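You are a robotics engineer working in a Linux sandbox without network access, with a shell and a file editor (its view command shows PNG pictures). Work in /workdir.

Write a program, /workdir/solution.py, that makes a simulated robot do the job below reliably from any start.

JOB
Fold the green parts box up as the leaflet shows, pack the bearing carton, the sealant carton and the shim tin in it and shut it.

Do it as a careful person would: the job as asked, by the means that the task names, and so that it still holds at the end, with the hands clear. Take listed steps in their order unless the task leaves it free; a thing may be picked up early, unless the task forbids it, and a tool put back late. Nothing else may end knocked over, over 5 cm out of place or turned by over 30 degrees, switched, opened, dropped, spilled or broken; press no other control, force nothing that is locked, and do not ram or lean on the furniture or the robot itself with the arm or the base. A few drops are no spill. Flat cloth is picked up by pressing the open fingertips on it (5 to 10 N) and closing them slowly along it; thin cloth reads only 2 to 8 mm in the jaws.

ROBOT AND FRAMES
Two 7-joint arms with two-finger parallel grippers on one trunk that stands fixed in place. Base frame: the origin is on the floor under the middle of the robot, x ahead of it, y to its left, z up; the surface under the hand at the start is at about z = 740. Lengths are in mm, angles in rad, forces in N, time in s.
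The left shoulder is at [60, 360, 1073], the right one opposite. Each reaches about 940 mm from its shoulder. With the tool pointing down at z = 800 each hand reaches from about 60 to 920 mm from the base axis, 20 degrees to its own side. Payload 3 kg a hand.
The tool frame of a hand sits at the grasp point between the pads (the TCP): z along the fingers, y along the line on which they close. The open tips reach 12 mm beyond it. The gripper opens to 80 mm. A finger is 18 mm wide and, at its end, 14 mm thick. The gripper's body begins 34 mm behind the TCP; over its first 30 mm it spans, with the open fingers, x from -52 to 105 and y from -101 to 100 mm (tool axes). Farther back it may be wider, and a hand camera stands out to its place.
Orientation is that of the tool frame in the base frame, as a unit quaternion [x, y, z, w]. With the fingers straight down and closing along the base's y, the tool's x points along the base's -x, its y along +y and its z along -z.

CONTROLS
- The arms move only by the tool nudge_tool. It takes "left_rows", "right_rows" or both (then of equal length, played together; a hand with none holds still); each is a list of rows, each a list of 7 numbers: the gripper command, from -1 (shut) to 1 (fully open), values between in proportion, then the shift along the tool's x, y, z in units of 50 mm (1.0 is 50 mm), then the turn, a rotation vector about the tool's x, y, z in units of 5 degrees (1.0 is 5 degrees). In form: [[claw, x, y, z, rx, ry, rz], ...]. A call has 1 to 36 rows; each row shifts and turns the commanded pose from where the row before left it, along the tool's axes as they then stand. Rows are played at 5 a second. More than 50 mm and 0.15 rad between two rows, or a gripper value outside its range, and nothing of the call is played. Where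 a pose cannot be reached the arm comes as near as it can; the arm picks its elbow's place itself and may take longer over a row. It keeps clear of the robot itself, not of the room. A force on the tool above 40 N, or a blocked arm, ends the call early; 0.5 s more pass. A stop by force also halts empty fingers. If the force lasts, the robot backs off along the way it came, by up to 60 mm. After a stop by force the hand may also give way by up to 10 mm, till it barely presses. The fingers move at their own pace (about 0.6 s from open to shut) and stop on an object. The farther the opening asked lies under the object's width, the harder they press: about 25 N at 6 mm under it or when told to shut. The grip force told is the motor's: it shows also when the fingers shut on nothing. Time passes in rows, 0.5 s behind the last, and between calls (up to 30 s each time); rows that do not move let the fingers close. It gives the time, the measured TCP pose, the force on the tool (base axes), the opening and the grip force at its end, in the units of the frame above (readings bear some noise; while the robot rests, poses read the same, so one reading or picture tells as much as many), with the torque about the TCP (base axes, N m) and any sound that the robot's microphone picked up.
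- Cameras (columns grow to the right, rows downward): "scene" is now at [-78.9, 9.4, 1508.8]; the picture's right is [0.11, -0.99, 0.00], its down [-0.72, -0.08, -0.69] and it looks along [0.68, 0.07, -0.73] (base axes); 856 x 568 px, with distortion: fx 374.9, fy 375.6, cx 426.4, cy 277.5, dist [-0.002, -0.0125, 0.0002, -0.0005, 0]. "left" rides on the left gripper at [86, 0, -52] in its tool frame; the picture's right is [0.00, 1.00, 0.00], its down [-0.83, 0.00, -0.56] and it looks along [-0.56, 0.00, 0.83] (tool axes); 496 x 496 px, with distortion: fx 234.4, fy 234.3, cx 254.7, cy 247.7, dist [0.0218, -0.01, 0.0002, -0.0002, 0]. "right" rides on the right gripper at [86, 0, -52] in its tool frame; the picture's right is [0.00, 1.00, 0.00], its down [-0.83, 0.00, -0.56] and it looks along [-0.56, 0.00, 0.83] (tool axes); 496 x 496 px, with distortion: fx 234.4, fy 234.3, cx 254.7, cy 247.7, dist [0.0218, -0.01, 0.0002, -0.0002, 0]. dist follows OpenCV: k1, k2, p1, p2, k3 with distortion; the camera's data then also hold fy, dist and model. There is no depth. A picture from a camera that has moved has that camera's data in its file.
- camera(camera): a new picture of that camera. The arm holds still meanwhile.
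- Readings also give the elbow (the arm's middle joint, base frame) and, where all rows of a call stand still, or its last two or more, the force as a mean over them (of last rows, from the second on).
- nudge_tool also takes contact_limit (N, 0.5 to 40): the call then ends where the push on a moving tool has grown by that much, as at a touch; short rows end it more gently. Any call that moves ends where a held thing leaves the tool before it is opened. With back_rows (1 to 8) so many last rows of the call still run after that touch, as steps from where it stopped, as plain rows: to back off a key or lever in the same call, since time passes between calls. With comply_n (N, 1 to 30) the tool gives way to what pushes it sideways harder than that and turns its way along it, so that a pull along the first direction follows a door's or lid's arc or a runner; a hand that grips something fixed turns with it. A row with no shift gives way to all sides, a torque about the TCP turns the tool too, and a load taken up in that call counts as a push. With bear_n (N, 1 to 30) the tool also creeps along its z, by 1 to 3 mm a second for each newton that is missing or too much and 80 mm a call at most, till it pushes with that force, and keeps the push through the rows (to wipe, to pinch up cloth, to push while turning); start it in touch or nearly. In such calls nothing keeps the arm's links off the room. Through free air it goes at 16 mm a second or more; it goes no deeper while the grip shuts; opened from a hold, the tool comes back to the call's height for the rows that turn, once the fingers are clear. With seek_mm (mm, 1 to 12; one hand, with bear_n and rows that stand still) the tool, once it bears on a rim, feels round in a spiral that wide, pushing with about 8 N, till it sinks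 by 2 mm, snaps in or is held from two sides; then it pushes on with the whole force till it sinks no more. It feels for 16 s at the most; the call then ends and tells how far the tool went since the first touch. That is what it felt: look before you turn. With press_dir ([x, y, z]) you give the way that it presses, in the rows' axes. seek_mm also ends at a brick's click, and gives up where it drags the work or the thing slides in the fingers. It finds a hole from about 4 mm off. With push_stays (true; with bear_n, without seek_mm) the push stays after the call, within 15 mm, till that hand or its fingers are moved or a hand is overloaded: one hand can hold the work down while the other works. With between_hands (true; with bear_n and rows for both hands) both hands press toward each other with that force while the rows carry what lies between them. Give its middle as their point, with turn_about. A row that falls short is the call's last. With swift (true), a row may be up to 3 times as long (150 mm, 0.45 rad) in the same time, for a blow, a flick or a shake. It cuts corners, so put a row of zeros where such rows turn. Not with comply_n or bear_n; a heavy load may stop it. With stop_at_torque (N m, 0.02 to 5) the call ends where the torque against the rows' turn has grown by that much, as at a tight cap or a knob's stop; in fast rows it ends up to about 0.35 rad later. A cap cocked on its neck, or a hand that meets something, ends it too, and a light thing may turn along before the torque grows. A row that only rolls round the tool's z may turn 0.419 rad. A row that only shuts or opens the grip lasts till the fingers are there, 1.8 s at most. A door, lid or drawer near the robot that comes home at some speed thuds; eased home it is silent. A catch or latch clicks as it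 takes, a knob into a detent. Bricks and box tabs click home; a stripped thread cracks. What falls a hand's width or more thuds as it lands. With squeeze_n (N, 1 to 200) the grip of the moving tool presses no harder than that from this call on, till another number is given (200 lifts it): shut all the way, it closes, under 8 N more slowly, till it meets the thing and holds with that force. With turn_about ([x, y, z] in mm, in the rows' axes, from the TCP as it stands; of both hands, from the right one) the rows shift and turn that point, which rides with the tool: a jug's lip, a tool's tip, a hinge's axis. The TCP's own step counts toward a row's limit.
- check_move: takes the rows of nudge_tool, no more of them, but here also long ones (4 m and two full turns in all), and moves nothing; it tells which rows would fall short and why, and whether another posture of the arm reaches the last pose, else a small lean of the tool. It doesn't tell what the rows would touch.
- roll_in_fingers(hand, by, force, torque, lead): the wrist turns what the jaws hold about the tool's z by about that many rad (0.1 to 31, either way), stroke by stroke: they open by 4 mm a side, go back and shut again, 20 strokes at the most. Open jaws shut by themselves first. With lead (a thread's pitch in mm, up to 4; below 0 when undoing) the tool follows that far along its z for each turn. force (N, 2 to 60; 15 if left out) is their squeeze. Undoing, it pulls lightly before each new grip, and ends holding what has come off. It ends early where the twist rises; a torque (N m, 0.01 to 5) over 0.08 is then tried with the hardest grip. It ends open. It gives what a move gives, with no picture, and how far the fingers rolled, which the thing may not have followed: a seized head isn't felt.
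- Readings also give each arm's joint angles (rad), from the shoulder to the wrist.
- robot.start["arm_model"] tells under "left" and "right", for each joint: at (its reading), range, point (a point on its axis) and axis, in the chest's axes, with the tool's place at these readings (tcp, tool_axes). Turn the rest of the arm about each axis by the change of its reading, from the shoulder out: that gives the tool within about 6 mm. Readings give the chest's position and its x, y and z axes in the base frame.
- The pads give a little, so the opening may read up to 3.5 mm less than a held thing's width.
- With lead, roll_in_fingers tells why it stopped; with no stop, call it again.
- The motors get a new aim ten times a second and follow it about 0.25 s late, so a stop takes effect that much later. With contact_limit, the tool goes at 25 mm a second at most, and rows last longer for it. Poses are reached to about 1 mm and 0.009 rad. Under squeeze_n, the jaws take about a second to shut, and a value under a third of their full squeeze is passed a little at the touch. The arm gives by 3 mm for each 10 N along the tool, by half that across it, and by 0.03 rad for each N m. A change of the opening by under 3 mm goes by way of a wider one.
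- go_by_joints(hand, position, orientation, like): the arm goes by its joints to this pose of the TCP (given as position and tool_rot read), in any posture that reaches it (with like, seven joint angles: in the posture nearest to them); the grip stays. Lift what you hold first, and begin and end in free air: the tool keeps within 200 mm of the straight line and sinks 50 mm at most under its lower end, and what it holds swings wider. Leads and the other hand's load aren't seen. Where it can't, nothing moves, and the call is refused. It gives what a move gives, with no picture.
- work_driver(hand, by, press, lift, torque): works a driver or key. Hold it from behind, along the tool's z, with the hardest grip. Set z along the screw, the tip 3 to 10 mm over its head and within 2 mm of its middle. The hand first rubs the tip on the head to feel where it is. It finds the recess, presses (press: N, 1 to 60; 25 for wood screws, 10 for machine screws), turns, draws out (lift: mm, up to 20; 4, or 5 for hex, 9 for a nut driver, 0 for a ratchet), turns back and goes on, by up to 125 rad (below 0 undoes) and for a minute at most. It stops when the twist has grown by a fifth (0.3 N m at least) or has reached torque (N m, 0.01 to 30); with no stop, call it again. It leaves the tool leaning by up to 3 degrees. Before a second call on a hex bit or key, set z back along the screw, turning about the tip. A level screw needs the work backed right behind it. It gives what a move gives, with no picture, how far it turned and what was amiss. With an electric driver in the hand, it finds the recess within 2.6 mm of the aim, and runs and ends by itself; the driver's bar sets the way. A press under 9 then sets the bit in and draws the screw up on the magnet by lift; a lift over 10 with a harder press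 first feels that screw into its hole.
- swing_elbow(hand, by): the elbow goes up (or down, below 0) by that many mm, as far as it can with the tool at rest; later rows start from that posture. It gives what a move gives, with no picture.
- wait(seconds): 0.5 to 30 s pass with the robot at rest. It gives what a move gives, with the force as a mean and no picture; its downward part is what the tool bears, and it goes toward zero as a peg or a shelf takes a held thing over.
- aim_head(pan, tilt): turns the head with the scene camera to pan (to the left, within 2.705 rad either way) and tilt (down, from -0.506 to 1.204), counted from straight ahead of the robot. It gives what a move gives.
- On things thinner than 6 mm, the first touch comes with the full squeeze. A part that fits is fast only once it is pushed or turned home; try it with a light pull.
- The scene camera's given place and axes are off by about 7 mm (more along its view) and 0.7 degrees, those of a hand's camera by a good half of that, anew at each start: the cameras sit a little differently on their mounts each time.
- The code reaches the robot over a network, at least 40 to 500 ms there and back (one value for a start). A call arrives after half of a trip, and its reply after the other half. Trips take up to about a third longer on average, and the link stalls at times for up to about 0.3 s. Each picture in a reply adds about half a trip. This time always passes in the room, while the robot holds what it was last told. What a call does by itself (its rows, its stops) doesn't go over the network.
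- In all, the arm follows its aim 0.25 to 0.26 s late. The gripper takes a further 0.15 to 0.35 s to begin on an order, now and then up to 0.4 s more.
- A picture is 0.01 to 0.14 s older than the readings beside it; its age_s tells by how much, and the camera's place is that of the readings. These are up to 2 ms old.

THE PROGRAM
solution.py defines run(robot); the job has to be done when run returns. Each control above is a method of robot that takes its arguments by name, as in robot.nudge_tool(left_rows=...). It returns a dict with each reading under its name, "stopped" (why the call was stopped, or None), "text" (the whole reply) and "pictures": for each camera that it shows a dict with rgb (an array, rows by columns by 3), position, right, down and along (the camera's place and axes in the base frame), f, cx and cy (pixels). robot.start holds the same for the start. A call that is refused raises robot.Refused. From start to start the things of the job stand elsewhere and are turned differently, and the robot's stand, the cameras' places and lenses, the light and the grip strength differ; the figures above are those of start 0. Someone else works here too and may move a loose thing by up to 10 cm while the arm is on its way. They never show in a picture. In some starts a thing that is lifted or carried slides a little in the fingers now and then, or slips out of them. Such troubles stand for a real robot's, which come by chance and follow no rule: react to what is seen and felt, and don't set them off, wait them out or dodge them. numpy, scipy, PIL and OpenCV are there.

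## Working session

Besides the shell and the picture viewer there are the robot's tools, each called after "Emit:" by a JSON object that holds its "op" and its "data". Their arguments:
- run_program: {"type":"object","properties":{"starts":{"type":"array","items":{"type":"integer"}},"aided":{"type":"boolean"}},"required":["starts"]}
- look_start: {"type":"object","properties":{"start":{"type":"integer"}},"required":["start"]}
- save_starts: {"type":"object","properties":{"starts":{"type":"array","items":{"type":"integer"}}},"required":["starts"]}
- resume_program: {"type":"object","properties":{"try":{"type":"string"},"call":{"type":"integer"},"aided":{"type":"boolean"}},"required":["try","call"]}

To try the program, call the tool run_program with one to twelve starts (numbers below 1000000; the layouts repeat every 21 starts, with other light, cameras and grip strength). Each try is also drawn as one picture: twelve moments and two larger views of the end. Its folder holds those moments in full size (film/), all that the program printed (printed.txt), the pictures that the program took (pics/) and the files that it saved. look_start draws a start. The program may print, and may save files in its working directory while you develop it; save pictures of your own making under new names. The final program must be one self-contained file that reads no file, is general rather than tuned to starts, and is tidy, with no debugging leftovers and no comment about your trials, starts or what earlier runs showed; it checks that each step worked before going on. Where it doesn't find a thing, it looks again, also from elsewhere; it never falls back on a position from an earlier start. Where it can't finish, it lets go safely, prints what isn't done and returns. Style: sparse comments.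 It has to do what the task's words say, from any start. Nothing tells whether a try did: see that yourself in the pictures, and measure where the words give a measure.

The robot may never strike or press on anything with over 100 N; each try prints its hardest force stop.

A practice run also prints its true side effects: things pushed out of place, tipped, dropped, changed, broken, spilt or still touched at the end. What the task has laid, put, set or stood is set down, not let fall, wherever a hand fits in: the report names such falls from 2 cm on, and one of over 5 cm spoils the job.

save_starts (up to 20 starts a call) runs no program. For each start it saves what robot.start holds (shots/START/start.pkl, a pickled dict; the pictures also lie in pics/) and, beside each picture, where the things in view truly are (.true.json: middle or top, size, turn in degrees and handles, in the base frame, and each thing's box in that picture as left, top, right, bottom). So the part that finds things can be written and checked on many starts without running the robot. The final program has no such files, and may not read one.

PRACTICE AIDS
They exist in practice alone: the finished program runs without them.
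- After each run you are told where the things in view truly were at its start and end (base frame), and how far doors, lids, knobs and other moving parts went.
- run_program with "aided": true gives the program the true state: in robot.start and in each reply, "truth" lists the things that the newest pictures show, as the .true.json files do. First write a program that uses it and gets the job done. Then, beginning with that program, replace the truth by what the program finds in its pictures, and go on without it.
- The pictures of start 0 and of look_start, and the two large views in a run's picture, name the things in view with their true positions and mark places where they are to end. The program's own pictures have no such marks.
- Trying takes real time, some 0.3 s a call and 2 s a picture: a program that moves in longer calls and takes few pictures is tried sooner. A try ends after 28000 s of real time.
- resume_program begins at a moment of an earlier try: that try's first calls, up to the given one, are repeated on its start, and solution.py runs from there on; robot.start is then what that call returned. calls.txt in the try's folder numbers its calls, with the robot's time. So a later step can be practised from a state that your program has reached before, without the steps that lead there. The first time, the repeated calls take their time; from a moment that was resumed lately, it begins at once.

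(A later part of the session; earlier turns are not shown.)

Emit:
{"op": "run_program", "data": {"starts": [10,3,18,0,12], "aided": true}}

```text
start 10: the program ran to its end; ended at 568 s after 226 calls; force stops 0; side effects: none; picture: runs/039_start10/film.png
truly, at the start (base frame, mm): green parts box middle [645.0, 199.0, 741.0], turned -2.0 degrees; bearing carton middle [709.0, -209.0, 749.0], turned -118.0 degrees; green parts box inside top [645.0, 200.0, 743.0], turned -2.0 degrees; sealant carton middle [870.0, -15.0, 750.0], turned 166.0 degrees; shim tin middle [820.0, -253.0, 749.0], turned -165.0 degrees; green parts box left side middle [527.0, 203.0, 741.0], turned to -0.0 degrees (shut 90.0, open 0.0); green parts box left back ear middle [532.0, 325.0, 741.0], turned to 0.0 degrees (shut 90.0, open 0.0); green parts box left front ear middle [523.0, 81.0, 741.0], turned to -0.0 degrees (shut 90.0, open 0.0); green parts box back wall middle [650.0, 322.0, 741.0], turned to -0.0 degrees (shut 90.0, open 0.0); green parts box front wall middle [641.0, 76.0, 741.0], turned to -0.0 degrees (shut 90.0, open 0.0); green parts box left lid wing middle [546.0, 447.0, 741.0], turned to 0.0 degrees (shut 90.0, open 0.0); green parts box wall top middle [640.0, 46.0, 741.0], turned to -0.0 degrees (shut 90.0, open 0.0); green parts box inner wall middle [639.0, 16.0, 741.0], turned to -0.0 degrees (shut 90.0, open 0.0); green parts box lid middle [654.0, 440.0, 741.0], turned to 0.0 degrees (shut 90.0, open 0.0); green parts box right side middle [763.0, 195.0, 741.0], turned to 0.0 degrees (shut 90.0, open 0.0); green parts box right back ear middle [768.0, 317.0, 741.0], turned to 0.0 degrees (shut 90.0, open 0.0)
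truly, at the end (base frame, mm): green parts box middle [641.0, -34.0, 742.0], turned -3.0 degrees; bearing carton middle [709.0, -209.0, 749.0], turned -118.0 degrees; green parts box inside top [641.0, -33.0, 743.0], turned -3.0 degrees; sealant carton middle [826.0, -187.0, 750.0], turned -179.0 degrees; shim tin middle [820.0, -253.0, 749.0], turned -165.0 degrees; green parts box wall top middle [636.0, -128.0, 795.0], turned to 77.7 degrees (shut 90.0, open 0.0); green parts box inner wall middle [636.0, -124.0, 770.0], turned to 101.3 degrees (shut 90.0, open 0.0); green parts box front wall middle [636.0, -131.0, 768.0], turned to 89.6 degrees (shut 90.0, open 0.0); green parts box right front ear middle [698.0, -131.0, 769.0], turned to 89.6 degrees (shut 90.0, open 0.0); green parts box left front ear middle [573.0, -124.0, 769.0], turned to 89.6 degrees (shut 90.0, open 0.0); green parts box lid middle [654.0, 207.0, 741.0], turned to 0.1 degrees (shut 90.0, open 0.0); green parts box right side middle [733.0, -39.0, 768.0], turned to 88.8 degrees (shut 90.0, open 0.0); green parts box left side middle [549.0, -29.0, 768.0], turned to 88.8 degrees (shut 90.0, open 0.0); green parts box left back ear middle [583.0, 65.0, 769.0], turned to 83.6 degrees (shut 90.0, open 0.0); green parts box right back ear middle [709.0, 60.0, 769.0], turned to 81.7 degrees (shut 90.0, open 0.0); green parts box left lid wing middle [547.0, 216.0, 742.0], turned to 0.1 degrees (shut 90.0, open 0.0)
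truly, parts that move: green parts box left side turns from 90 (shut) to 0 (open) degrees: -0 at the start, -0 to 146.7 on the way, 88.8 at the end; green parts box left back ear turns from 90 (shut) to 0 (open) degrees: 0 at the start, -27.9 to 146.4 on the way, 83.6 at the end; green parts box left front ear turns from 90 (shut) to 0 (open) degrees: -0 at the start, -27.9 to 143.9 on the way, 89.6 at the end; green parts box back wall turns from 90 (shut) to 0 (open) degrees: -0 at the start, -1.1 to 0.1 on the way, -0.1 at the end; green parts box front wall turns from 90 (shut) to 0 (open) degrees: -0 at the start, -0 to 90.7 on the way, 89.6 at the end; green parts box left lid wing turns from 90 (shut) to 0 (open) degrees: 0 at the start, 0 to 0.1 on the way, 0.1 at the end; green parts box wall top turns from 90 (shut) to 0 (open) degrees: -0 at the start, -0.4 to 80.7 on the way, 77.7 at the end; green parts box inner wall turns from 90 (shut) to 0 (open) degrees: -0 at the start, -0 to 117.2 on the way, 101.3 at the end
 by 17.0 mm and 0.07 rad)
  ! t526 right hand out of reach, approached as far as the arm can: row 2 (row 2: the arm would meet the other arm; short by 17.0 mm and 0.07 rad)
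  MISS [('achieve', 636), ('<lambda>', 947), ('fold_wing', 860), ('fly', 211)]
  ! t528 right hand out of reach, approached as far as the arm can: row 1 (row 1: the arm would meet the other arm; short by 8.0 mm and 0.0 rad)
  ! t529 right hand out of reach, approached as far as the arm can: row 1 (row 1: the arm would meet the other arm; short by 37.0 mm and 0.0 rad)
  ! t531 right hand out of reach, approached as far as the arm can: row 1 (row 1: the arm would meet the other arm; short by 34.0 mm and 0.0 rad)
  MISS [('achieve', 639), ('_look', 1380), ('look', 598), ('fly', 211)]
t533 L12 q0.80 [641.7 -33.   -2.8] err [0.7 1.  0.2] WT=93/78 IW=97/101 LLW=0/0
  FIX top
  ! t538 right hand out of reach, approached as far as the arm can: row 2 (row 2: the arm would meet the other arm; short by 17.0 mm and 0.07 rad)
  ! t539 right hand out of reach, approached as far as the arm can: row 2 (row 2: the arm would meet the other arm; short by 18.0 mm and 0.07 rad)
  MISS [('achieve', 636), ('<lambda>', 947), ('fold_wing', 860), ('fly', 211)]
  ! t541 right hand out of reach, approached as far as the arm can: row 1 (row 1: the arm would meet the other arm; short by 12.0 mm and 0.0 rad)
  ! t542 right hand out of reach, approached as far as the arm can: row 1 (row 1: the arm would meet the other arm; short by 29.0 mm and 0.0 rad)
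  ! t544 right hand out of reach, approached as far as the arm can: row 1 (row 1: the arm would meet the other arm; short by 29.0 mm and 0.0 rad)
  MISS [('achieve', 639), ('_look', 1380), ('look', 598), ('fly', 211)]
t546 L13 q0.82 [641.7 -33.3  -2.8] err [0.7 0.7 0.2] WT=66/78 IW=96/101 LLW=0/0
  ! t551 right hand out of reach, approached as far as the arm can: row 2 (row 2: the arm would meet the other arm; short by 18.0 mm and 0.07 rad)
  ! t552 right hand out of reach, approached as far as the arm can: row 2 (row 2: the arm would meet the other arm; short by 18.0 mm and 0.07 rad)
  MISS [('achieve', 636), ('<lambda>', 947), ('fold_wing', 860), ('fly', 211)]
  ! t557 right hand out of reach, approached as far as the arm can: row 1 (row 1: the arm would meet the other arm; short by 8.0 mm and 0.0 rad)
t562 L14 q0.91 [640.4 -33.3  -2.9] err [-0.6  0.7  0.1] WT=57/78 IW=95/101 LLW=0/0
  FIX top
Not done: fold the box, pack it, shut it (folding a wing up did not work).

start 3: the program ran to its end; ended at 571 s after 250 calls; force stops 0; side effects: none; picture: runs/039_start3/film.png
truly, at the start (base frame, mm): green parts box middle [713.0, 41.0, 741.0], turned -1.0 degrees; bearing carton middle [582.0, -162.0, 749.0], turned 28.0 degrees; green parts box inside top [713.0, 43.0, 743.0], turned -1.0 degrees; sealant carton middle [629.0, -271.0, 750.0], turned 36.0 degrees; shim tin middle [930.0, -207.0, 749.0], turned -5.0 degrees; green parts box left back ear middle [597.0, 165.0, 741.0], turned to 0.0 degrees (shut 90.0, open 0.0); green parts box left side middle [595.0, 42.0, 741.0], turned to 0.0 degrees (shut 90.0, open 0.0); green parts box left lid wing middle [608.0, 287.0, 741.0], turned to 0.0 degrees (shut 90.0, open 0.0);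 green parts box back wall middle [715.0, 164.0, 741.0], turned to -0.0 degrees (shut 90.0, open 0.0); green parts box inner wall middle [711.0, -142.0, 741.0], turned to -0.0 degrees (shut 90.0, open 0.0); green parts box left front ear middle [594.0, -80.0, 741.0], turned to -0.0 degrees (shut 90.0, open 0.0); selector rail middle [576.0, -625.0, 759.0], turned -90.0 degrees; selector rail middle [620.0, -625.0, 759.0], turned -90.0 degrees; green parts box lid middle [716.0, 282.0, 741.0], turned to 0.0 degrees (shut 90.0, open 0.0); green parts box wall top middle [712.0, -112.0, 741.0], turned to -0.0 degrees (shut 90.0, open 0.0); selector rail middle [664.0, -625.0, 759.0], turned -90.0 degrees
truly, at the end (base frame, mm): green parts box middle [640.0, -35.0, 742.0], turned -3.0 degrees; bearing carton middle [744.0, -246.0, 749.0], turned 0.0 degrees; green parts box inside top [640.0, -33.0, 743.0], turned -3.0 degrees; sealant carton middle [629.0, -271.0, 750.0], turned 36.0 degrees; shim tin middle [840.0, -245.0, 749.0], turned -5.0 degrees; green parts box left back ear middle [583.0, 65.0, 769.0], turned to 83.0 degrees (shut 90.0, open 0.0); green parts box left side middle [548.0, -30.0, 768.0], turned to 88.8 degrees (shut 90.0, open 0.0); green parts box back wall middle [647.0, 88.0, 742.0], turned to -0.1 degrees (shut 90.0, open 0.0); green parts box lid middle [653.0, 206.0, 741.0], turned to 0.1 degrees (shut 90.0, open 0.0); green parts box left lid wing middle [546.0, 215.0, 742.0], turned to 0.1 degrees (shut 90.0, open 0.0); green parts box right back ear middle [709.0, 59.0, 769.0], turned to 82.1 degrees (shut 90.0, open 0.0); green parts box right lid wing middle [761.0, 204.0, 742.0], turned to 0.1 degrees (shut 90.0, open 0.0); green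 parts box left front ear middle [573.0, -125.0, 769.0], turned to 89.6 degrees (shut 90.0, open 0.0); green parts box lid flap middle [659.0, 319.0, 742.0], turned to 0.1 degrees (shut 90.0, open 0.0); green parts box wall top middle [635.0, -128.0, 795.0], turned to 77.4 degrees (shut 90.0, open 0.0); green parts box inner wall middle [636.0, -125.0, 770.0], turned to 101.7 degrees (shut 90.0, open 0.0)
truly, parts that move: green parts box left back ear turns from 90 (shut) to 0 (open) degrees: 0 at the start, -30.6 to 146.1 on the way, 83 at the end; green parts box left side turns from 90 (shut) to 0 (open) degrees: 0 at the start, 0 to 147.5 on the way, 88.8 at the end; green parts box left lid wing turns from 90 (shut) to 0 (open) degrees: 0 at the start, 0 to 0.1 on the way, 0.1 at the end; green parts box back wall turns from 90 (shut) to 0 (open) degrees: -0 at the start, -1.8 to 0.1 on the way, -0.1 at the end; green parts box inner wall turns from 90 (shut) to 0 (open) degrees: -0 at the start, -0.1 to 123.2 on the way, 101.7 at the end; green parts box left front ear turns from 90 (shut) to 0 (open) degrees: -0 at the start, -29.4 to 143.1 on the way, 89.6 at the end; green parts box lid turns from 90 (shut) to 0 (open) degrees: 0 at the start, -0.8 to 0.5 on the way, 0.1 at the end; green parts box wall top turns from 90 (shut) to 0 (open) degrees: -0 at the start, -0.4 to 80.4 on the way, 77.4 at the end
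 by 44.0 mm and 0.0 rad)
  ! t528 right hand out of reach, approached as far as the arm can: row 1 (row 1: the arm would meet the other arm; short by 47.0 mm and 0.0 rad)
  MISS [('achieve', 639), ('_look', 1380), ('look', 598), ('fly', 211)]
t530 L11 q0.91 [640.5 -35.2  -2.9] err [ 0.5 -0.2  0.1] WT=91/77 LLW=0/0
  ! t534 right hand out of reach, approached as far as the arm can: row 2 (row 2: the arm would meet the other arm; short by 17.0 mm and 0.07 rad)
  ! t535 right hand out of reach, approached as far as the arm can: row 2 (row 2: the arm would meet the other arm; short by 18.0 mm and 0.07 rad)
  MISS [('achieve', 636), ('<lambda>', 947), ('fold_wing', 860), ('fly', 211)]
t542 L12 q0.93 [640.6 -35.3  -2.9] err [ 0.6 -0.3  0.1] WT=90/77 IW=97/102 LLW=0/0
  ! t548 right hand out of reach, approached as far as the arm can: row 10 (row 10: the arm would meet the other arm; short by 10.0 mm and 0.052 rad)
  ! t549 right hand out of reach, approached as far as the arm can: row 2 (row 2: the arm would meet the other arm; short by 15.0 mm and 0.07 rad)
  MISS [('achieve', 636), ('<lambda>', 947), ('fold_wing', 860), ('fly', 211)]
  ! t552 right hand out of reach, approached as far as the arm can: row 1 (row 1: the arm would meet the other arm; short by 41.0 mm and 0.0 rad)
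  ! t554 right hand out of reach, approached as far as the arm can: row 1 (row 1: the arm would meet the other arm; short by 40.0 mm and 0.0 rad)
  MISS [('achieve', 639), ('_look', 1380), ('look', 598), ('fly', 211)]
t555 L13 q0.92 [640.6 -35.4  -2.8] err [ 0.6 -0.4  0.2] WT=92/77 IW=97/102 LLW=0/0
  ! t559 right hand out of reach, approached as far as the arm can: row 2 (row 2: the arm would meet the other arm; short by 18.0 mm and 0.07 rad)
  ! t560 right hand out of reach, approached as far as the arm can: row 2 (row 2: the arm would meet the other arm; short by 18.0 mm and 0.07 rad)
  MISS [('achieve', 636), ('<lambda>', 947), ('fold_wing', 860), ('fly', 211)]
  ! t563 right hand out of reach, approached as far as the arm can: row 1 (row 1: the arm would meet the other arm; short by 21.0 mm and 0.0 rad)
  ! t565 right hand out of reach, approached as far as the arm can: row 1 (row 1: the arm would meet the other arm; short by 22.0 mm and 0.0 rad)
  MISS [('achieve', 639), ('_look', 1380), ('look', 598), ('fly', 211)]
t566 L14 q0.92 [640.8 -35.2  -2.8] err [ 0.8 -0.2  0.2] WT=93/77 IW=97/102 LLW=0/0
  FIX top
Not done: fold the box, pack it, shut it (folding a wing up did not work).

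start 18: the program ran to its end; ended at 844 s after 344 calls; force stops 0; side effects: none; picture: runs/039_start18/film.png
truly, at the start (base frame, mm): green parts box middle [662.0, 396.0, 741.0], turned -1.0 degrees; bearing carton middle [882.0, -38.0, 749.0], turned 172.0 degrees; green parts box inside top [662.0, 397.0, 743.0], turned -1.0 degrees; sealant carton middle [604.0, -45.0, 750.0], turned -19.0 degrees; shim tin middle [777.0, 24.0, 749.0], turned -44.0 degrees; green parts box left front ear middle [543.0, 275.0, 741.0], turned to -0.0 degrees (shut 90.0, open 0.0); green parts box left side middle [544.0, 397.0, 741.0], turned to 0.0 degrees (shut 90.0, open 0.0); green parts box front wall middle [661.0, 272.0, 741.0], turned to -0.0 degrees (shut 90.0, open 0.0); green parts box wall top middle [660.0, 243.0, 741.0], turned to -0.0 degrees (shut 90.0, open 0.0); green parts box left back ear middle [546.0, 520.0, 741.0], turned to 0.0 degrees (shut 90.0, open 0.0); green parts box inner wall middle [660.0, 213.0, 741.0], turned to -0.0 degrees (shut 90.0, open 0.0); green parts box back wall middle [664.0, 519.0, 741.0], turned to -0.0 degrees (shut 90.0, open 0.0); green parts box right front ear middle [779.0, 271.0, 741.0], turned to -0.0 degrees (shut 90.0, open 0.0); green parts box right side middle [781.0, 394.0, 741.0], turned to 0.0 degrees (shut 90.0, open 0.0)
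truly, at the end (base frame, mm): green parts box middle [638.0, -35.0, 742.0], turned -3.0 degrees; bearing carton middle [759.0, -247.0, 749.0], turned -179.0 degrees; green parts box inside top [638.0, -33.0, 743.0], turned -3.0 degrees; sealant carton middle [613.0, -231.0, 750.0], turned -90.0 degrees; shim tin middle [838.0, -250.0, 749.0], turned -44.0 degrees; green parts box left back ear middle [580.0, 66.0, 769.0], turned to 81.5 degrees (shut 90.0, open 0.0); green parts box left side middle [546.0, -30.0, 768.0], turned to 88.9 degrees (shut 90.0, open 0.0); green parts box back wall middle [644.0, 89.0, 742.0], turned to -0.0 degrees (shut 90.0, open 0.0); green parts box left lid wing middle [543.0, 215.0, 742.0], turned to 0.1 degrees (shut 90.0, open 0.0); green parts box right back ear middle [706.0, 60.0, 769.0], turned to 81.7 degrees (shut 90.0, open 0.0); green parts box lid middle [650.0, 206.0, 741.0], turned to 0.0 degrees (shut 90.0, open 0.0); green parts box left front ear middle [571.0, -125.0, 769.0], turned to 89.6 degrees (shut 90.0, open 0.0); green parts box wall top middle [634.0, -128.0, 795.0], turned to 83.2 degrees (shut 90.0, open 0.0); green parts box right lid wing middle [758.0, 205.0, 742.0], turned to 0.2 degrees (shut 90.0, open 0.0); green parts box inner wall middle [634.0, -124.0, 769.0], turned to 95.9 degrees (shut 90.0, open 0.0); green parts box lid flap middle [656.0, 320.0, 742.0], turned to 0.0 degrees (shut 90.0, open 0.0)
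truly, parts that move: green parts box left front ear turns from 90 (shut) to 0 (open) degrees: -0 at the start, -29.4 to 144.9 on the way, 89.6 at the end; green parts box left side turns from 90 (shut) to 0 (open) degrees: 0 at the start, 0 to 147.2 on the way, 88.9 at the end; green parts box front wall turns from 90 (shut) to 0 (open) degrees: -0 at the start, -0.1 to 90.7 on the way, 89.5 at the end; green parts box wall top turns from 90 (shut) to 0 (open) degrees: -0 at the start, -0.4 to 96.6 on the way, 83.2 at the end; green parts box left back ear turns from 90 (shut) to 0 (open) degrees: 0 at the start, -29.3 to 143.3 on the way, 81.5 at the end; green parts box inner wall turns from 90 (shut) to 0 (open) degrees: -0 at the start, -0.3 to 107.6 on the way, 95.9 at the end; green parts box back wall turns from 90 (shut) to 0 (open) degrees: -0 at the start, -0.6 to 1.1 on the way, -0 at the end; green parts box right front ear turns from 90 (shut) to 0 (open) degrees: -0 at the start, -27.9 to 142.8 on the way, 89.6 at the end
meet the other arm; short by 37.0 mm and 0.0 rad)
  ! t809 right hand out of reach, approached as far as the arm can: row 1 (row 1: the arm would meet the other arm; short by 34.0 mm and 0.0 rad)
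  MISS [('achieve', 639), ('_look', 1380), ('look', 598), ('fly', 211)]
t811 L14 q0.92 [638.6 -33.3  -3. ] err [ 0.6  1.7 -0. ] WT=96/83 IW=90/96 LLW=0/0
  ! t816 right hand out of reach, approached as far as the arm can: row 2 (row 2: the arm would meet the other arm; short by 17.0 mm and 0.07 rad)
  ! t818 right hand out of reach, approached as far as the arm can: row 2 (row 2: the arm would meet the other arm; short by 18.0 mm and 0.07 rad)
  MISS [('achieve', 636), ('<lambda>', 947), ('fold_wing', 860), ('fly', 211)]
  ! t820 right hand out of reach, approached as far as the arm can: row 1 (row 1: the arm would meet the other arm; short by 20.0 mm and 0.0 rad)
  ! t821 right hand out of reach, approached as far as the arm can: row 1 (row 1: the arm would meet the other arm; short by 35.0 mm and 0.0 rad)
  ! t822 right hand out of reach, approached as far as the arm can: row 1 (row 1: the arm would meet the other arm; short by 35.0 mm and 0.0 rad)
  MISS [('achieve', 639), ('_look', 1380), ('look', 598), ('fly', 211)]
t824 L15 q0.92 [638.6 -33.3  -3. ] err [ 0.6  1.7 -0. ] WT=98/83 IW=90/96 LLW=0/0
  FIX top
  ! t830 right hand out of reach, approached as far as the arm can: row 2 (row 2: the arm would meet the other arm; short by 18.0 mm and 0.07 rad)
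  ! t831 right hand out of reach, approached as far as the arm can: row 2 (row 2: the arm would meet the other arm; short by 19.0 mm and 0.07 rad)
  MISS [('achieve', 636), ('<lambda>', 947), ('fold_wing', 860), ('fly', 211)]
  ! t833 right hand out of reach, approached as far as the arm can: row 1 (row 1: the arm would meet the other arm; short by 19.0 mm and 0.0 rad)
  ! t834 right hand out of reach, approached as far as the arm can: row 1 (row 1: the arm would meet the other arm; short by 34.0 mm and 0.0 rad)
  ! t836 right hand out of reach, approached as far as the arm can: row 1 (row 1: the arm would meet the other arm; short by 33.0 mm and 0.0 rad)
  MISS [('achieve', 639), ('_look', 1380), ('look', 598), ('fly', 211)]
t838 L16 q0.92 [638.8 -33.3  -3. ] err [0.8 1.7 0. ] IW=90/96 LLW=-0/0
  ! t843 right hand out of reach, approached as far as the arm can: row 1 (row 1: the arm would meet the other arm; short by 15.0 mm and 0.0 rad)
Not done: fold the box, pack it, shut it (folding a wing up did not work).

start 0: the program ran to its end; ended at 557 s after 255 calls; force stops 0; side effects: none; picture: runs/039_start0/film.png
truly, at the start (base frame, mm): green parts box middle [683.0, 203.0, 741.0], turned -16.0 degrees; bearing carton middle [581.0, -30.0, 749.0], turned 120.0 degrees; green parts box inside top [684.0, 205.0, 743.0], turned -16.0 degrees; sealant carton middle [765.0, -95.0, 750.0], turned -109.0 degrees; shim tin middle [614.0, -155.0, 749.0], turned 31.0 degrees; green parts box left side middle [570.0, 235.0, 741.0], turned to 0.0 degrees (shut 90.0, open 0.0); green parts box left back ear middle [603.0, 353.0, 741.0], turned to 0.0 degrees (shut 90.0, open 0.0); green parts box left front ear middle [536.0, 118.0, 741.0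], turned to -0.0 degrees (shut 90.0, open 0.0); green parts box inner wall middle [633.0, 28.0, 741.0], turned to -0.0 degrees (shut 90.0, open 0.0); green parts box back wall middle [717.0, 322.0, 741.0], turned to -0.0 degrees (shut 90.0, open 0.0); green parts box left lid wing middle [647.0, 468.0, 741.0], turned to 0.0 degrees (shut 90.0, open 0.0); green parts box wall top middle [641.0, 56.0, 741.0], turned to -0.0 degrees (shut 90.0, open 0.0); green parts box front wall middle [649.0, 85.0, 741.0], turned to -0.0 degrees (shut 90.0, open 0.0); green parts box right front ear middle [763.0, 53.0, 741.0], turned to -0.0 degrees (shut 90.0, open 0.0); green parts box lid middle [749.0, 435.0, 741.0], turned to 0.0 degrees (shut 90.0, open 0.0); selector rail middle [664.0, -525.0, 759.0], turned -90.0 degrees
truly, at the end (base frame, mm): green parts box middle [640.0, -35.0, 742.0], turned -3.0 degrees; bearing carton middle [696.0, -246.0, 749.0], turned 90.0 degrees; green parts box inside top [640.0, -33.0, 743.0], turned -3.0 degrees; sealant carton middle [612.0, -234.0, 750.0], turned -90.0 degrees; shim tin middle [791.0, -248.0, 749.0], turned 31.0 degrees; green parts box left back ear middle [582.0, 66.0, 769.0], turned to 80.7 degrees (shut 90.0, open 0.0); green parts box left side middle [548.0, -30.0, 768.0], turned to 88.8 degrees (shut 90.0, open 0.0); green parts box back wall middle [646.0, 88.0, 742.0], turned to -0.1 degrees (shut 90.0, open 0.0); green parts box left lid wing middle [545.0, 215.0, 742.0], turned to 0.1 degrees (shut 90.0, open 0.0); green parts box right back ear middle [708.0, 59.0, 769.0], turned to 82.7 degrees (shut 90.0, open 0.0); green parts box lid middle [652.0, 206.0, 741.0], turned to 0.1 degrees (shut 90.0,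 open 0.0); green parts box left front ear middle [573.0, -125.0, 769.0], turned to 89.6 degrees (shut 90.0, open 0.0); green parts box wall top middle [635.0, -128.0, 795.0], turned to 79.0 degrees (shut 90.0, open 0.0); green parts box inner wall middle [635.0, -124.0, 770.0], turned to 100.1 degrees (shut 90.0, open 0.0); green parts box right lid wing middle [760.0, 204.0, 742.0], turned to 0.1 degrees (shut 90.0, open 0.0); green parts box lid flap middle [658.0, 320.0, 742.0], turned to 0.0 degrees (shut 90.0, open 0.0)
truly, parts that move: green parts box left side turns from 90 (shut) to 0 (open) degrees: 0 at the start, 0 to 147.7 on the way, 88.8 at the end; green parts box left back ear turns from 90 (shut) to 0 (open) degrees: 0 at the start, -31.7 to 141.6 on the way, 80.7 at the end; green parts box left front ear turns from 90 (shut) to 0 (open) degrees: -0 at the start, -30.7 to 143.7 on the way, 89.6 at the end; green parts box inner wall turns from 90 (shut) to 0 (open) degrees: -0 at the start, -0.3 to 121 on the way, 100.1 at the end; green parts box back wall turns from 90 (shut) to 0 (open) degrees: -0 at the start, -1.4 to 0.1 on the way, -0.1 at the end; green parts box left lid wing turns from 90 (shut) to 0 (open) degrees: 0 at the start, 0 to 0.1 on the way, 0.1 at the end; green parts box wall top turns from 90 (shut) to 0 (open) degrees: -0 at the start, -0.6 to 81.8 on the way, 79 at the end; green parts box front wall turns from 90 (shut) to 0 (open) degrees: -0 at the start, -0 to 90.8 on the way, 89.6 at the end
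other arm; short by 17.0 mm and 0.07 rad)
  ! t524 right hand out of reach, approached as far as the arm can: row 2 (row 2: the arm would meet the other arm; short by 18.0 mm and 0.07 rad)
  MISS [('achieve', 636), ('<lambda>', 947), ('fold_wing', 860), ('fly', 211)]
  ! t526 right hand out of reach, approached as far as the arm can: row 1 (row 1: the arm would meet the other arm; short by 6.0 mm and 0.0 rad)
  ! t526 right hand out of reach, approached as far as the arm can: row 1 (row 1: the arm would meet the other arm; short by 31.0 mm and 0.0 rad)
  ! t528 right hand out of reach, approached as far as the arm can: row 1 (row 1: the arm would meet the other arm; short by 31.0 mm and 0.0 rad)
  MISS [('achieve', 639), ('_look', 1380), ('look', 598), ('fly', 211)]
t529 L12 q0.92 [640.9 -33.6  -3. ] err [0.9 1.4 0. ] WT=94/79 LLW=-0/0
  ! t533 right hand out of reach, approached as far as the arm can: row 2 (row 2: the arm would meet the other arm; short by 19.0 mm and 0.07 rad)
  ! t534 right hand out of reach, approached as far as the arm can: row 2 (row 2: the arm would meet the other arm; short by 19.0 mm and 0.07 rad)
  MISS [('achieve', 636), ('<lambda>', 947), ('fold_wing', 860), ('fly', 211)]
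t541 L13 q0.92 [640.6 -33.7  -3. ] err [ 0.6  1.3 -0. ] WT=93/79 IW=94/100 LLW=-0/0
  ! t546 right hand out of reach, approached as far as the arm can: row 10 (row 10: the arm would meet the other arm; short by 7.0 mm and 0.035 rad)
  ! t548 right hand out of reach, approached as far as the arm can: row 2 (row 2: the arm would meet the other arm; short by 15.0 mm and 0.07 rad)
  MISS [('achieve', 636), ('<lambda>', 947), ('fold_wing', 860), ('fly', 211)]
  ! t549 right hand out of reach, approached as far as the arm can: row 1 (row 1: the arm would meet the other arm; short by 9.0 mm and 0.0 rad)
  ! t550 right hand out of reach, approached as far as the arm can: row 1 (row 1: the arm would meet the other arm; short by 25.0 mm and 0.0 rad)
  ! t551 right hand out of reach, approached as far as the arm can: row 1 (row 1: the arm would meet the other arm; short by 25.0 mm and 0.0 rad)
  MISS [('achieve', 639), ('_look', 1380), ('look', 598), ('fly', 211)]
t553 L14 q0.89 [641.  -33.8  -3. ] err [1.  1.2 0. ] WT=95/79 IW=94/100 LLW=-0/0
  FIX top
  ! t557 right hand out of reach, approached as far as the arm can: row 1 (row 1: the arm would meet the other arm; short by 9.0 mm and 0.0 rad)
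Not done: fold the box, pack it, shut it (folding a wing up did not work).

start 12: the program ran to its end; ended at 601 s after 261 calls; force stops 0; side effects: none; picture: runs/039_start12/film.png
truly, at the start (base frame, mm): green parts box middle [747.0, 283.0, 741.0], turned -5.0 degrees; bearing carton middle [616.0, -78.0, 749.0], turned -137.0 degrees; green parts box inside top [748.0, 285.0, 743.0], turned -5.0 degrees; sealant carton middle [755.0, -84.0, 750.0], turned -136.0 degrees; shim tin middle [756.0, 32.0, 749.0], turned 44.0 degrees; green parts box left side middle [630.0, 293.0, 741.0], turned to 0.0 degrees (shut 90.0, open 0.0); green parts box left back ear middle [640.0, 415.0, 741.0], turned to 0.0 degrees (shut 90.0, open 0.0); green parts box left front ear middle [620.0, 171.0, 741.0], turned to -0.0 degrees (shut 90.0, open 0.0); green parts box back wall middle [757.0, 406.0, 741.0], turned to -0.0 degrees (shut 90.0, open 0.0); green parts box left lid wing middle [660.0, 536.0, 741.0], turned to 0.0 degrees (shut 90.0, open 0.0); green parts box front wall middle [737.0, 161.0, 741.0], turned to -0.0 degrees (shut 90.0, open 0.0); green parts box wall top middle [735.0, 131.0, 741.0], turned to -0.0 degrees (shut 90.0, open 0.0); green parts box lid middle [767.0, 524.0, 741.0], turned to 0.0 degrees (shut 90.0, open 0.0); selector rail middle [664.0, -425.0, 759.0], turned -90.0 degrees; green parts box inner wall middle [733.0, 102.0, 741.0], turned to -0.0 degrees (shut 90.0, open 0.0); selector rail middle [620.0, -425.0, 759.0], turned -90.0 degrees
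truly, at the end (base frame, mm): green parts box middle [640.0, -34.0, 742.0], turned -3.0 degrees; bearing carton middle [694.0, -246.0, 749.0], turned 180.0 degrees; green parts box inside top [640.0, -32.0, 743.0], turned -3.0 degrees; sealant carton middle [612.0, -236.0, 750.0], turned -90.0 degrees; shim tin middle [791.0, -248.0, 749.0], turned 44.0 degrees; green parts box left back ear middle [583.0, 66.0, 769.0], turned to 83.0 degrees (shut 90.0, open 0.0); green parts box left side middle [548.0, -29.0, 768.0], turned to 88.8 degrees (shut 90.0, open 0.0); green parts box back wall middle [647.0, 89.0, 742.0], turned to -0.1 degrees (shut 90.0, open 0.0); green parts box lid middle [653.0, 207.0, 741.0], turned to 0.1 degrees (shut 90.0, open 0.0); green parts box right back ear middle [708.0, 60.0, 769.0], turned to 81.3 degrees (shut 90.0, open 0.0); green parts box left lid wing middle [545.0, 216.0, 742.0], turned to 0.0 degrees (shut 90.0, open 0.0); green parts box right lid wing middle [761.0, 205.0, 742.0], turned to 0.1 degrees (shut 90.0, open 0.0); green parts box left front ear middle [573.0, -124.0, 769.0], turned to 89.6 degrees (shut 90.0, open 0.0); green parts box wall top middle [635.0, -127.0, 795.0], turned to 78.3 degrees (shut 90.0, open 0.0); green parts box lid flap middle [659.0, 320.0, 742.0], turned to 0.0 degrees (shut 90.0, open 0.0); green parts box inner wall middle [636.0, -124.0, 770.0], turned to 100.7 degrees (shut 90.0, open 0.0)
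truly, parts that move: green parts box left side turns from 90 (shut) to 0 (open) degrees: 0 at the start, 0 to 147.2 on the way, 88.8 at the end; green parts box left back ear turns from 90 (shut) to 0 (open) degrees: 0 at the start, -29.4 to 145.2 on the way, 83 at the end; green parts box left front ear turns from 90 (shut) to 0 (open) degrees: -0 at the start, -28.6 to 144.1 on the way, 89.6 at the end; green parts box back wall turns from 90 (shut) to 0 (open) degrees: -0 at the start, -1.4 to 0.1 on the way, -0.1 at the end; green parts box left lid wing turns from 90 (shut) to 0 (open) degrees: 0 at the start, 0 to 0 on the way, 0 at the end; green parts box front wall turns from 90 (shut) to 0 (open) degrees: -0 at the start, -0.1 to 90.9 on the way, 89.6 at the end; green parts box wall top turns from 90 (shut) to 0 (open) degrees: -0 at the start, -0.4 to 81.4 on the way, 78.3 at the end; green parts box lid turns from 90 (shut) to 0 (open) degrees: 0 at the start, -0.4 to 0.5 on the way, 0.1 at the end
t by 23.0 mm and 0.0 rad)
  ! t569 right hand out of reach, approached as far as the arm can: row 1 (row 1: the arm would meet the other arm; short by 22.0 mm and 0.0 rad)
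  MISS [('achieve', 639), ('_look', 1380), ('look', 598), ('fly', 211)]
t570 L12 q0.83 [641.  -33.2  -2.8] err [1.  0.8 0.2] WT=94/78 IW=97/101 LLW=0/0
  FIX top
  ! t576 right hand out of reach, approached as far as the arm can: row 2 (row 2: the arm would meet the other arm; short by 19.0 mm and 0.07 rad)
  ! t577 right hand out of reach, approached as far as the arm can: row 2 (row 2: the arm would meet the other arm; short by 20.0 mm and 0.07 rad)
  MISS [('achieve', 636), ('<lambda>', 947), ('fold_wing', 860), ('fly', 211)]
  ! t578 right hand out of reach, approached as far as the arm can: row 1 (row 1: the arm would meet the other arm; short by 14.0 mm and 0.0 rad)
  ! t579 right hand out of reach, approached as far as the arm can: row 1 (row 1: the arm would meet the other arm; short by 17.0 mm and 0.0 rad)
  ! t581 right hand out of reach, approached as far as the arm can: row 1 (row 1: the arm would meet the other arm; short by 17.0 mm and 0.0 rad)
  MISS [('achieve', 639), ('_look', 1380), ('look', 598), ('fly', 211)]
t582 L13 q0.83 [640.8 -33.4  -2.8] err [0.8 0.6 0.2] WT=58/78 IW=92/101 LLW=0/0
  FIX top
  ! t587 right hand out of reach, approached as far as the arm can: row 2 (row 2: the arm would meet the other arm; short by 21.0 mm and 0.07 rad)
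  ! t588 right hand out of reach, approached as far as the arm can: row 2 (row 2: the arm would meet the other arm; short by 21.0 mm and 0.07 rad)
  MISS [('achieve', 636), ('<lambda>', 947), ('fold_wing', 860), ('fly', 211)]
  ! t590 right hand out of reach, approached as far as the arm can: row 1 (row 1: the arm would meet the other arm; short by 19.0 mm and 0.0 rad)
  ! t591 right hand out of reach, approached as far as the arm can: row 1 (row 1: the arm would meet the other arm; short by 15.0 mm and 0.0 rad)
  ! t592 right hand out of reach, approached as far as the arm can: row 1 (row 1: the arm would meet the other arm; short by 16.0 mm and 0.0 rad)
  MISS [('achieve', 639), ('_look', 1380), ('look', 598), ('fly', 211)]
t594 L14 q0.81 [640.9 -33.4  -2.8] err [0.9 0.6 0.2] WT=99/78 IW=92/101 LLW=0/0
  FIX top
  ! t601 right hand out of reach, approached as far as the arm can: row 1 (row 1: the arm would meet the other arm; short by 4.0 mm and 0.0 rad)
Not done: fold the box, pack it, shut it (folding a wing up did not work).
```

```bash
cd /workdir; grep -v "other arm" runs/039_start18/printed.txt | cut -c1-170 | head -50; for s in 10 3 0 12; do grep -E "lean .*z|MISS|FIX|unseen|off" runs/039_start$s/printed.txt | grep -v "fold_wing\|_look" | cut -c1-260; done; cat tmp/k3.py tmp/kin.py
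```

```text
t17 L1 q0.86 [663.  396.5  -1. ] err [1.  0.5 0. ] 
  mounts [-2.98, -0.27, -4.68, 0.06, 0.15, -0.5] [2.29, 5.19, -8.62, -0.11, 0.24, -0.73]
  off bearing carton [5.  0.6 0.4]
t52 take seal right [606.1 -44.8 760.5] lean [-0. -0.] 31.3
  brought True [ 612.  -234.   760.5]
  off bearing carton [4.9 0.1 0.3]
t91 take bear right [868.6 -36.9 759.4] lean [-39.6   5.8] 51.8
  brought True [ 744.  -246.   759.4]
t128 take shim right [777.5  27.5 757.9] lean [-5.  -8.7] 52.7
  brought True [ 840.  -246.   757.9]
t158 L2 q0.98 [662.7 396.7  -1. ] err [ 0.7  0.7 -0. ] 
t180 L3 q0.97 [635.5 130.4  -2.8] err [-0.5  1.4  0.2] 
t242 L4 q0.95 [637.9 128.4   1.2] err [-0.1  0.4  0.2] LS=86/87
t307 L5 q0.92 [634.8 128.7   2.7] err [-0.2  0.7 -0.3] RS=86/86
t365 L6 q0.94 [634.6 128.3   2.6] err [-0.4  1.3 -0.4] LBE=82/83 RBE=81/83
t430 L7 q0.92 [635.1 128.7   2.5] err [ 0.1  0.7 -0.5] LFE=82/84 RFE=83/83
t483 L8 q0.93 [636.6 129.1   2.7] err [-0.4  1.1 -0.3] FW=29/28
  lean 16 z768.7 w20.8 0  lean 16 z762.3 w22.7 0  lean 32 z762.1 w22.5 0  lean 33 z762.1 w22.7 0  lean 35 z762.0 w22.8 0  lean 36 z762.0 w22.8 0t577 L9 q0.73 [635.2 128.2
  FIX top
  FIX inner
  lean 12 z763.8 w16.2 0  lean 22 z763.5 w16.1 0  lean 33 z763.5 w16.1 0  lean 36 z763.5 w16.1 0  lean 34 z763.5 w16.1 0  lean 32 z763.5 w16.1 0t676 L10 q0.88 [633.6 130.
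  FIX top
  FIX inner
  ! t734 heard: click, click
  lean 11 z763.5 w9.3 2  lean 27 z762.3 w9.3 2t754 L11 q0.96 [633.9 131.3   2. ] err [-0.1  1.3  0. ] WT=91/84 IW=90/95
t784 L12 q0.94 [638.4 -33.4  -3.1] err [ 0.4  1.6 -0.1] WT=92/83 IW=90/96
  MISS [('achieve', 636), ('<lambda>', 947), ('fold_wing', 860), ('fly', 211)]
  MISS [('achieve', 639), ('_look', 1380), ('look', 598), ('fly', 211)]
t798 L13 q0.94 [638.7 -33.1  -3. ] err [ 0.7  1.9 -0. ] WT=94/83 IW=90/96 LLW=0/0
  MISS [('achieve', 636), ('<lambda>', 947), ('fold_wing', 860), ('fly', 211)]
  MISS [('achieve', 639), ('_look', 1380), ('look', 598), ('fly', 211)]
t811 L14 q0.92 [638.6 -33.3  -3. ] err [ 0.6  1.7 -0. ] WT=96/83 IW=90/96 LLW=0/0
  MISS [('achieve', 636), ('<lambda>', 947), ('fold_wing', 860), ('fly', 211)]
  MISS [('achieve', 639), ('_look', 1380), ('look', 598), ('fly', 211)]
t824 L15 q0.92 [638.6 -33.3  -3. ] err [ 0.6  1.7 -0. ] WT=98/83 IW=90/96 LLW=0/0
  FIX top
  MISS [('achieve', 636), ('<lambda>', 947), ('fold_wing', 860), ('fly', 211)]
  MISS [('achieve', 639), ('_look', 1380), ('look', 598), ('fly', 211)]
t838 L16 q0.92 [638.8 -33.3  -3. ] err [0.8 1.7 0. ] IW=90/96 LLW=-0/0
Not done: fold the box, pack it, shut it (folding a wing up did not work).
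  lean 17 z769.5 w8.8 0  lean 21 z764.6 w8.8 0  lean 30 z764.4 w8.9 0  lean 34 z763.8 w9.4 0  lean 36 z763.0 w9.4 0  ! t465 heard: click, click
  FIX inner
  FIX top
  FIX top
  lean 16 z770.9 w9.3 0  lean 21 z765.8 w9.4 0  lean 29 z764.5 w9.3 0  lean 32 z764.1 w9.4 0  lean 34 z764.0 w9.1 0  lean 32 z763.1 w9.2 0  ! t481 heard: click, click
  FIX inner
  FIX top
  lean 12 z764.7 w9.2 0  lean 26 z764.3 w9.2 0  lean 28 z763.9 w9.3 0  ! t467 heard: click, click
  lean 36 z762.7 w9.4 2t482 L9 q0.91 [638.4 131.5   2.7] err [ 0.4  0.5 -0.3] WT=91/80 IW=90/99
  FIX inner
  FIX top
  unseen sealant carton 0.50 [612.0, -236.0, 750.0]
  unseen sealant carton 0.50 [612.0, -236.0, 750.0]
  lean 12 z765.0 w9.0 0  lean 26 z764.4 w9.0 0  lean 32 z763.1 w9.6 0  ! t502 heard: click, click
  lean 32 z762.7 w9.6 2t518 L9 q0.94 [639.7 130.4   2.5] err [-0.3  0.4  0.5] WT=91/80 IW=90/99
  FIX inner
  FIX top
  FIX top
  FIX top
from lib import *
exec(open('/workdir/src/c_fold.py').read())
import kin
def sph(h,P,q3):
    q,e=kin.ik(h,*P[:2],q3); return kin.spheres(h,q),e
def gap(a,b):
    D=np.linalg.norm(a[:,None,:3]-b[None,:,:3],axis=2)-a[:,None,3]-b[None,:,3]
    i,j=np.unravel_index(D.argmin(),D.shape); return D.min(),a[i,4]+1,b[j,4]+1
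def case(box,hand,su,u0,pv,al,L,drift,holds):
    other=[h for h in HANDS if h!=hand][0]
    R=box.tool(-180 if su>0 else 0); P=Pusher(box.point(su*u0,pv),box.way(su,0),box.way(0,al),R,drift)
    poses={'hi':(P.pose(L+7,95,0,5,-1)),'mid':P.pose(L+7,45,0,5,-1),'low':P.pose(L,0,0,5,-1),'55':P.on_flap(L,55),'100':P.on_flap(L,100),'163':P.on_flap(L,163),'up':(P.on_flap(L,50)[0]+55*UP,P.on_flap(L,50)[1])}
    S={k:sph(hand,p,0.2)[0] for k,p in poses.items()}
    for u,v,yaw,lu,lv in holds:
        Rr=box.tool(yaw,lu,lv)
        b,e=sph(other,(box.point(u,v,3+tip_drop(Rr)),Rr),0.3)
        print(hand,su,pv,(u,v,yaw,lu,lv),'e%.0f'%e,*['%s %.0f(%d-%d)'%(k,*gap(a,b)) for k,a in S.items()], 'low %.1f'%((Rr.apply(hand_hull(0))[16:,2].min()+3+tip_drop(Rr))))
exec(open('/workdir/src/d_pack.py').read())
case(BLANK_PLACE,'right',-1,91.5,-25,-1,53,20,[(30,42,-180,14,17)])
case(BLANK_PLACE,'left',1,91.5,25,1,53,20,[(-30,-48,0,0,-20)])
case(TRAY_PLACE,'right',-1,87.4,232,-1,44,10,[(30,299,-180,14,17),(45,290,-180,20,20),(55,280,-180,25,20),(55,265,-180,28,20)])
case(TRAY_PLACE,'left',-1,87.4,285,1,44,10,[(45,215,180,10,-22),(50,200,180,10,-24),(45,185,180,5,-24)])
case(TRAY_PLACE,'left',1,87.4,280,1,44,10,[(-45,235,0,-10,-20),(-50,225,0,-10,-22),(-55,235,0,-18,-20)])
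import numpy as np
from scipy.spatial.transform import Rotation as Rot
from scipy.optimize import least_squares
DH=[(0,0,0),(0,0,-90),(0,316,90),(82.5,0,90),(-82.5,384,-90),(0,0,90),(88,0,90)]
LO=np.array([-2.86,-1.73,-2.86,-3.037,-2.86,0.018,-2.86]);HI=np.array([2.86,1.73,2.86,-0.105,2.86,3.717,2.86])
def fk(q):
    T=np.eye(4); T[:3,3]=[60,-360,1073]; out=[]
    for (a,d,al),t in zip(DH,q):
        al=np.radians(al); c,s,ca,sa=np.cos(t),np.sin(t),np.cos(al),np.sin(al)
        T=T@np.array([[c,-s,0,a],[s*ca,c*ca,-sa,-sa*d],[s*sa,c*sa,ca,ca*d],[0,0,0,1]]); out.append(T)
    H=np.eye(4); H[:3,:3]=Rot.from_euler('z',135,degrees=True).as_matrix(); H[2,3]=207
    return out+[T@H]
M=np.diag([1,-1,1.])
SPH={4:[(0,55,0,60),(0,75,0,60),(0,0,-220,60),(0,50,-180,50),(0,80,-140,32),(0,85,-110,32),(0,90,-80,32),(0,95,-50,32)],
     5:[(0,0,0,55),(88,35,0,50),(88,-10,0,50)],6:[(0,0,70,48),(40,40,85,25)],
     7:[(0,y,z,24) for y in(-80,-40,0,40,80) for z in(-56,-80)]+[(88,0,-62,22),(55,0,-70,16),(-38,0,-66,22),(0,0,0,15)],3:[(0,0,20,55),(-80,95,0,60),(0,0,60,55)]}
def ik(h,p,R,q3=0):
    R=R.as_matrix(); p=np.array(p,float)
    if h=='left': p=M@p; R=M@R@M
    def f(q):
        T=fk(q)[-1]
        return np.r_[T[:3,3]-p,300*Rot.from_matrix(R.T@T[:3,:3]).as_rotvec(),3*(q[2]-q3)]
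    best=None
    for q7 in(0.8,-1.5,2.5):
        r=least_squares(f,[0.5,0.8,0,-1.3,0,2.1,q7],bounds=(LO,HI))
        if best is None or r.cost<best.cost: best=r
        if r.cost<1: break
    return best.x,np.linalg.norm(f(best.x)[:6])
def spheres(h,q):
    F=fk(q); S=np.array([np.r_[F[k][:3,:3]@s[:3]+F[k][:3,3],s[3],k] for k in SPH for s in np.array(SPH[k],float)])
    if h=='left': S[:,1]*=-1
    return S
def clear(L,R,q3=0):
    ql,el=ik("left",*L[:2],q3); qr,er=ik("right",*R[:2],q3); a,b=spheres('left',ql),spheres('right',qr)
    D=np.linalg.norm(a[:,None,:3]-b[None,:,:3],axis=2)-a[:,None,3]-b[None,:,3]
    i,j=np.unravel_index(D.argmin(),D.shape)
    return 'gap %4.0f (%d-%d) err %.0f %.0f q4 %.2f %.2f q7 %.1f %.1f'%(D.min(),a[i,4]+1,b[j,4]+1,el,er,ql[3],qr[3],ql[6],qr[6])
def follow(h,poses,q=None,free=False):
    out=[]
    if q is None: q=ik(h,*poses[0][:2])[0]
    for p,R,*_ in poses:
        Rm=R.as_matrix(); p=np.array(p,float)
        if h=='left': p=M@p; Rm=M@Rm@M
        q0=q.copy()
        def f(q):
            T=fk(q)[-1]
            return np.r_[T[:3,3]-p,300*Rot.from_matrix(Rm.T@T[:3,:3]).as_rotvec(),(0.3*(q-q0) if free else 3*q[2:3])]
        r=least_squares(f,q,bounds=(LO,HI)); q=r.x; out.append((q,np.linalg.norm(r.fun[:6])))
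    return out
```

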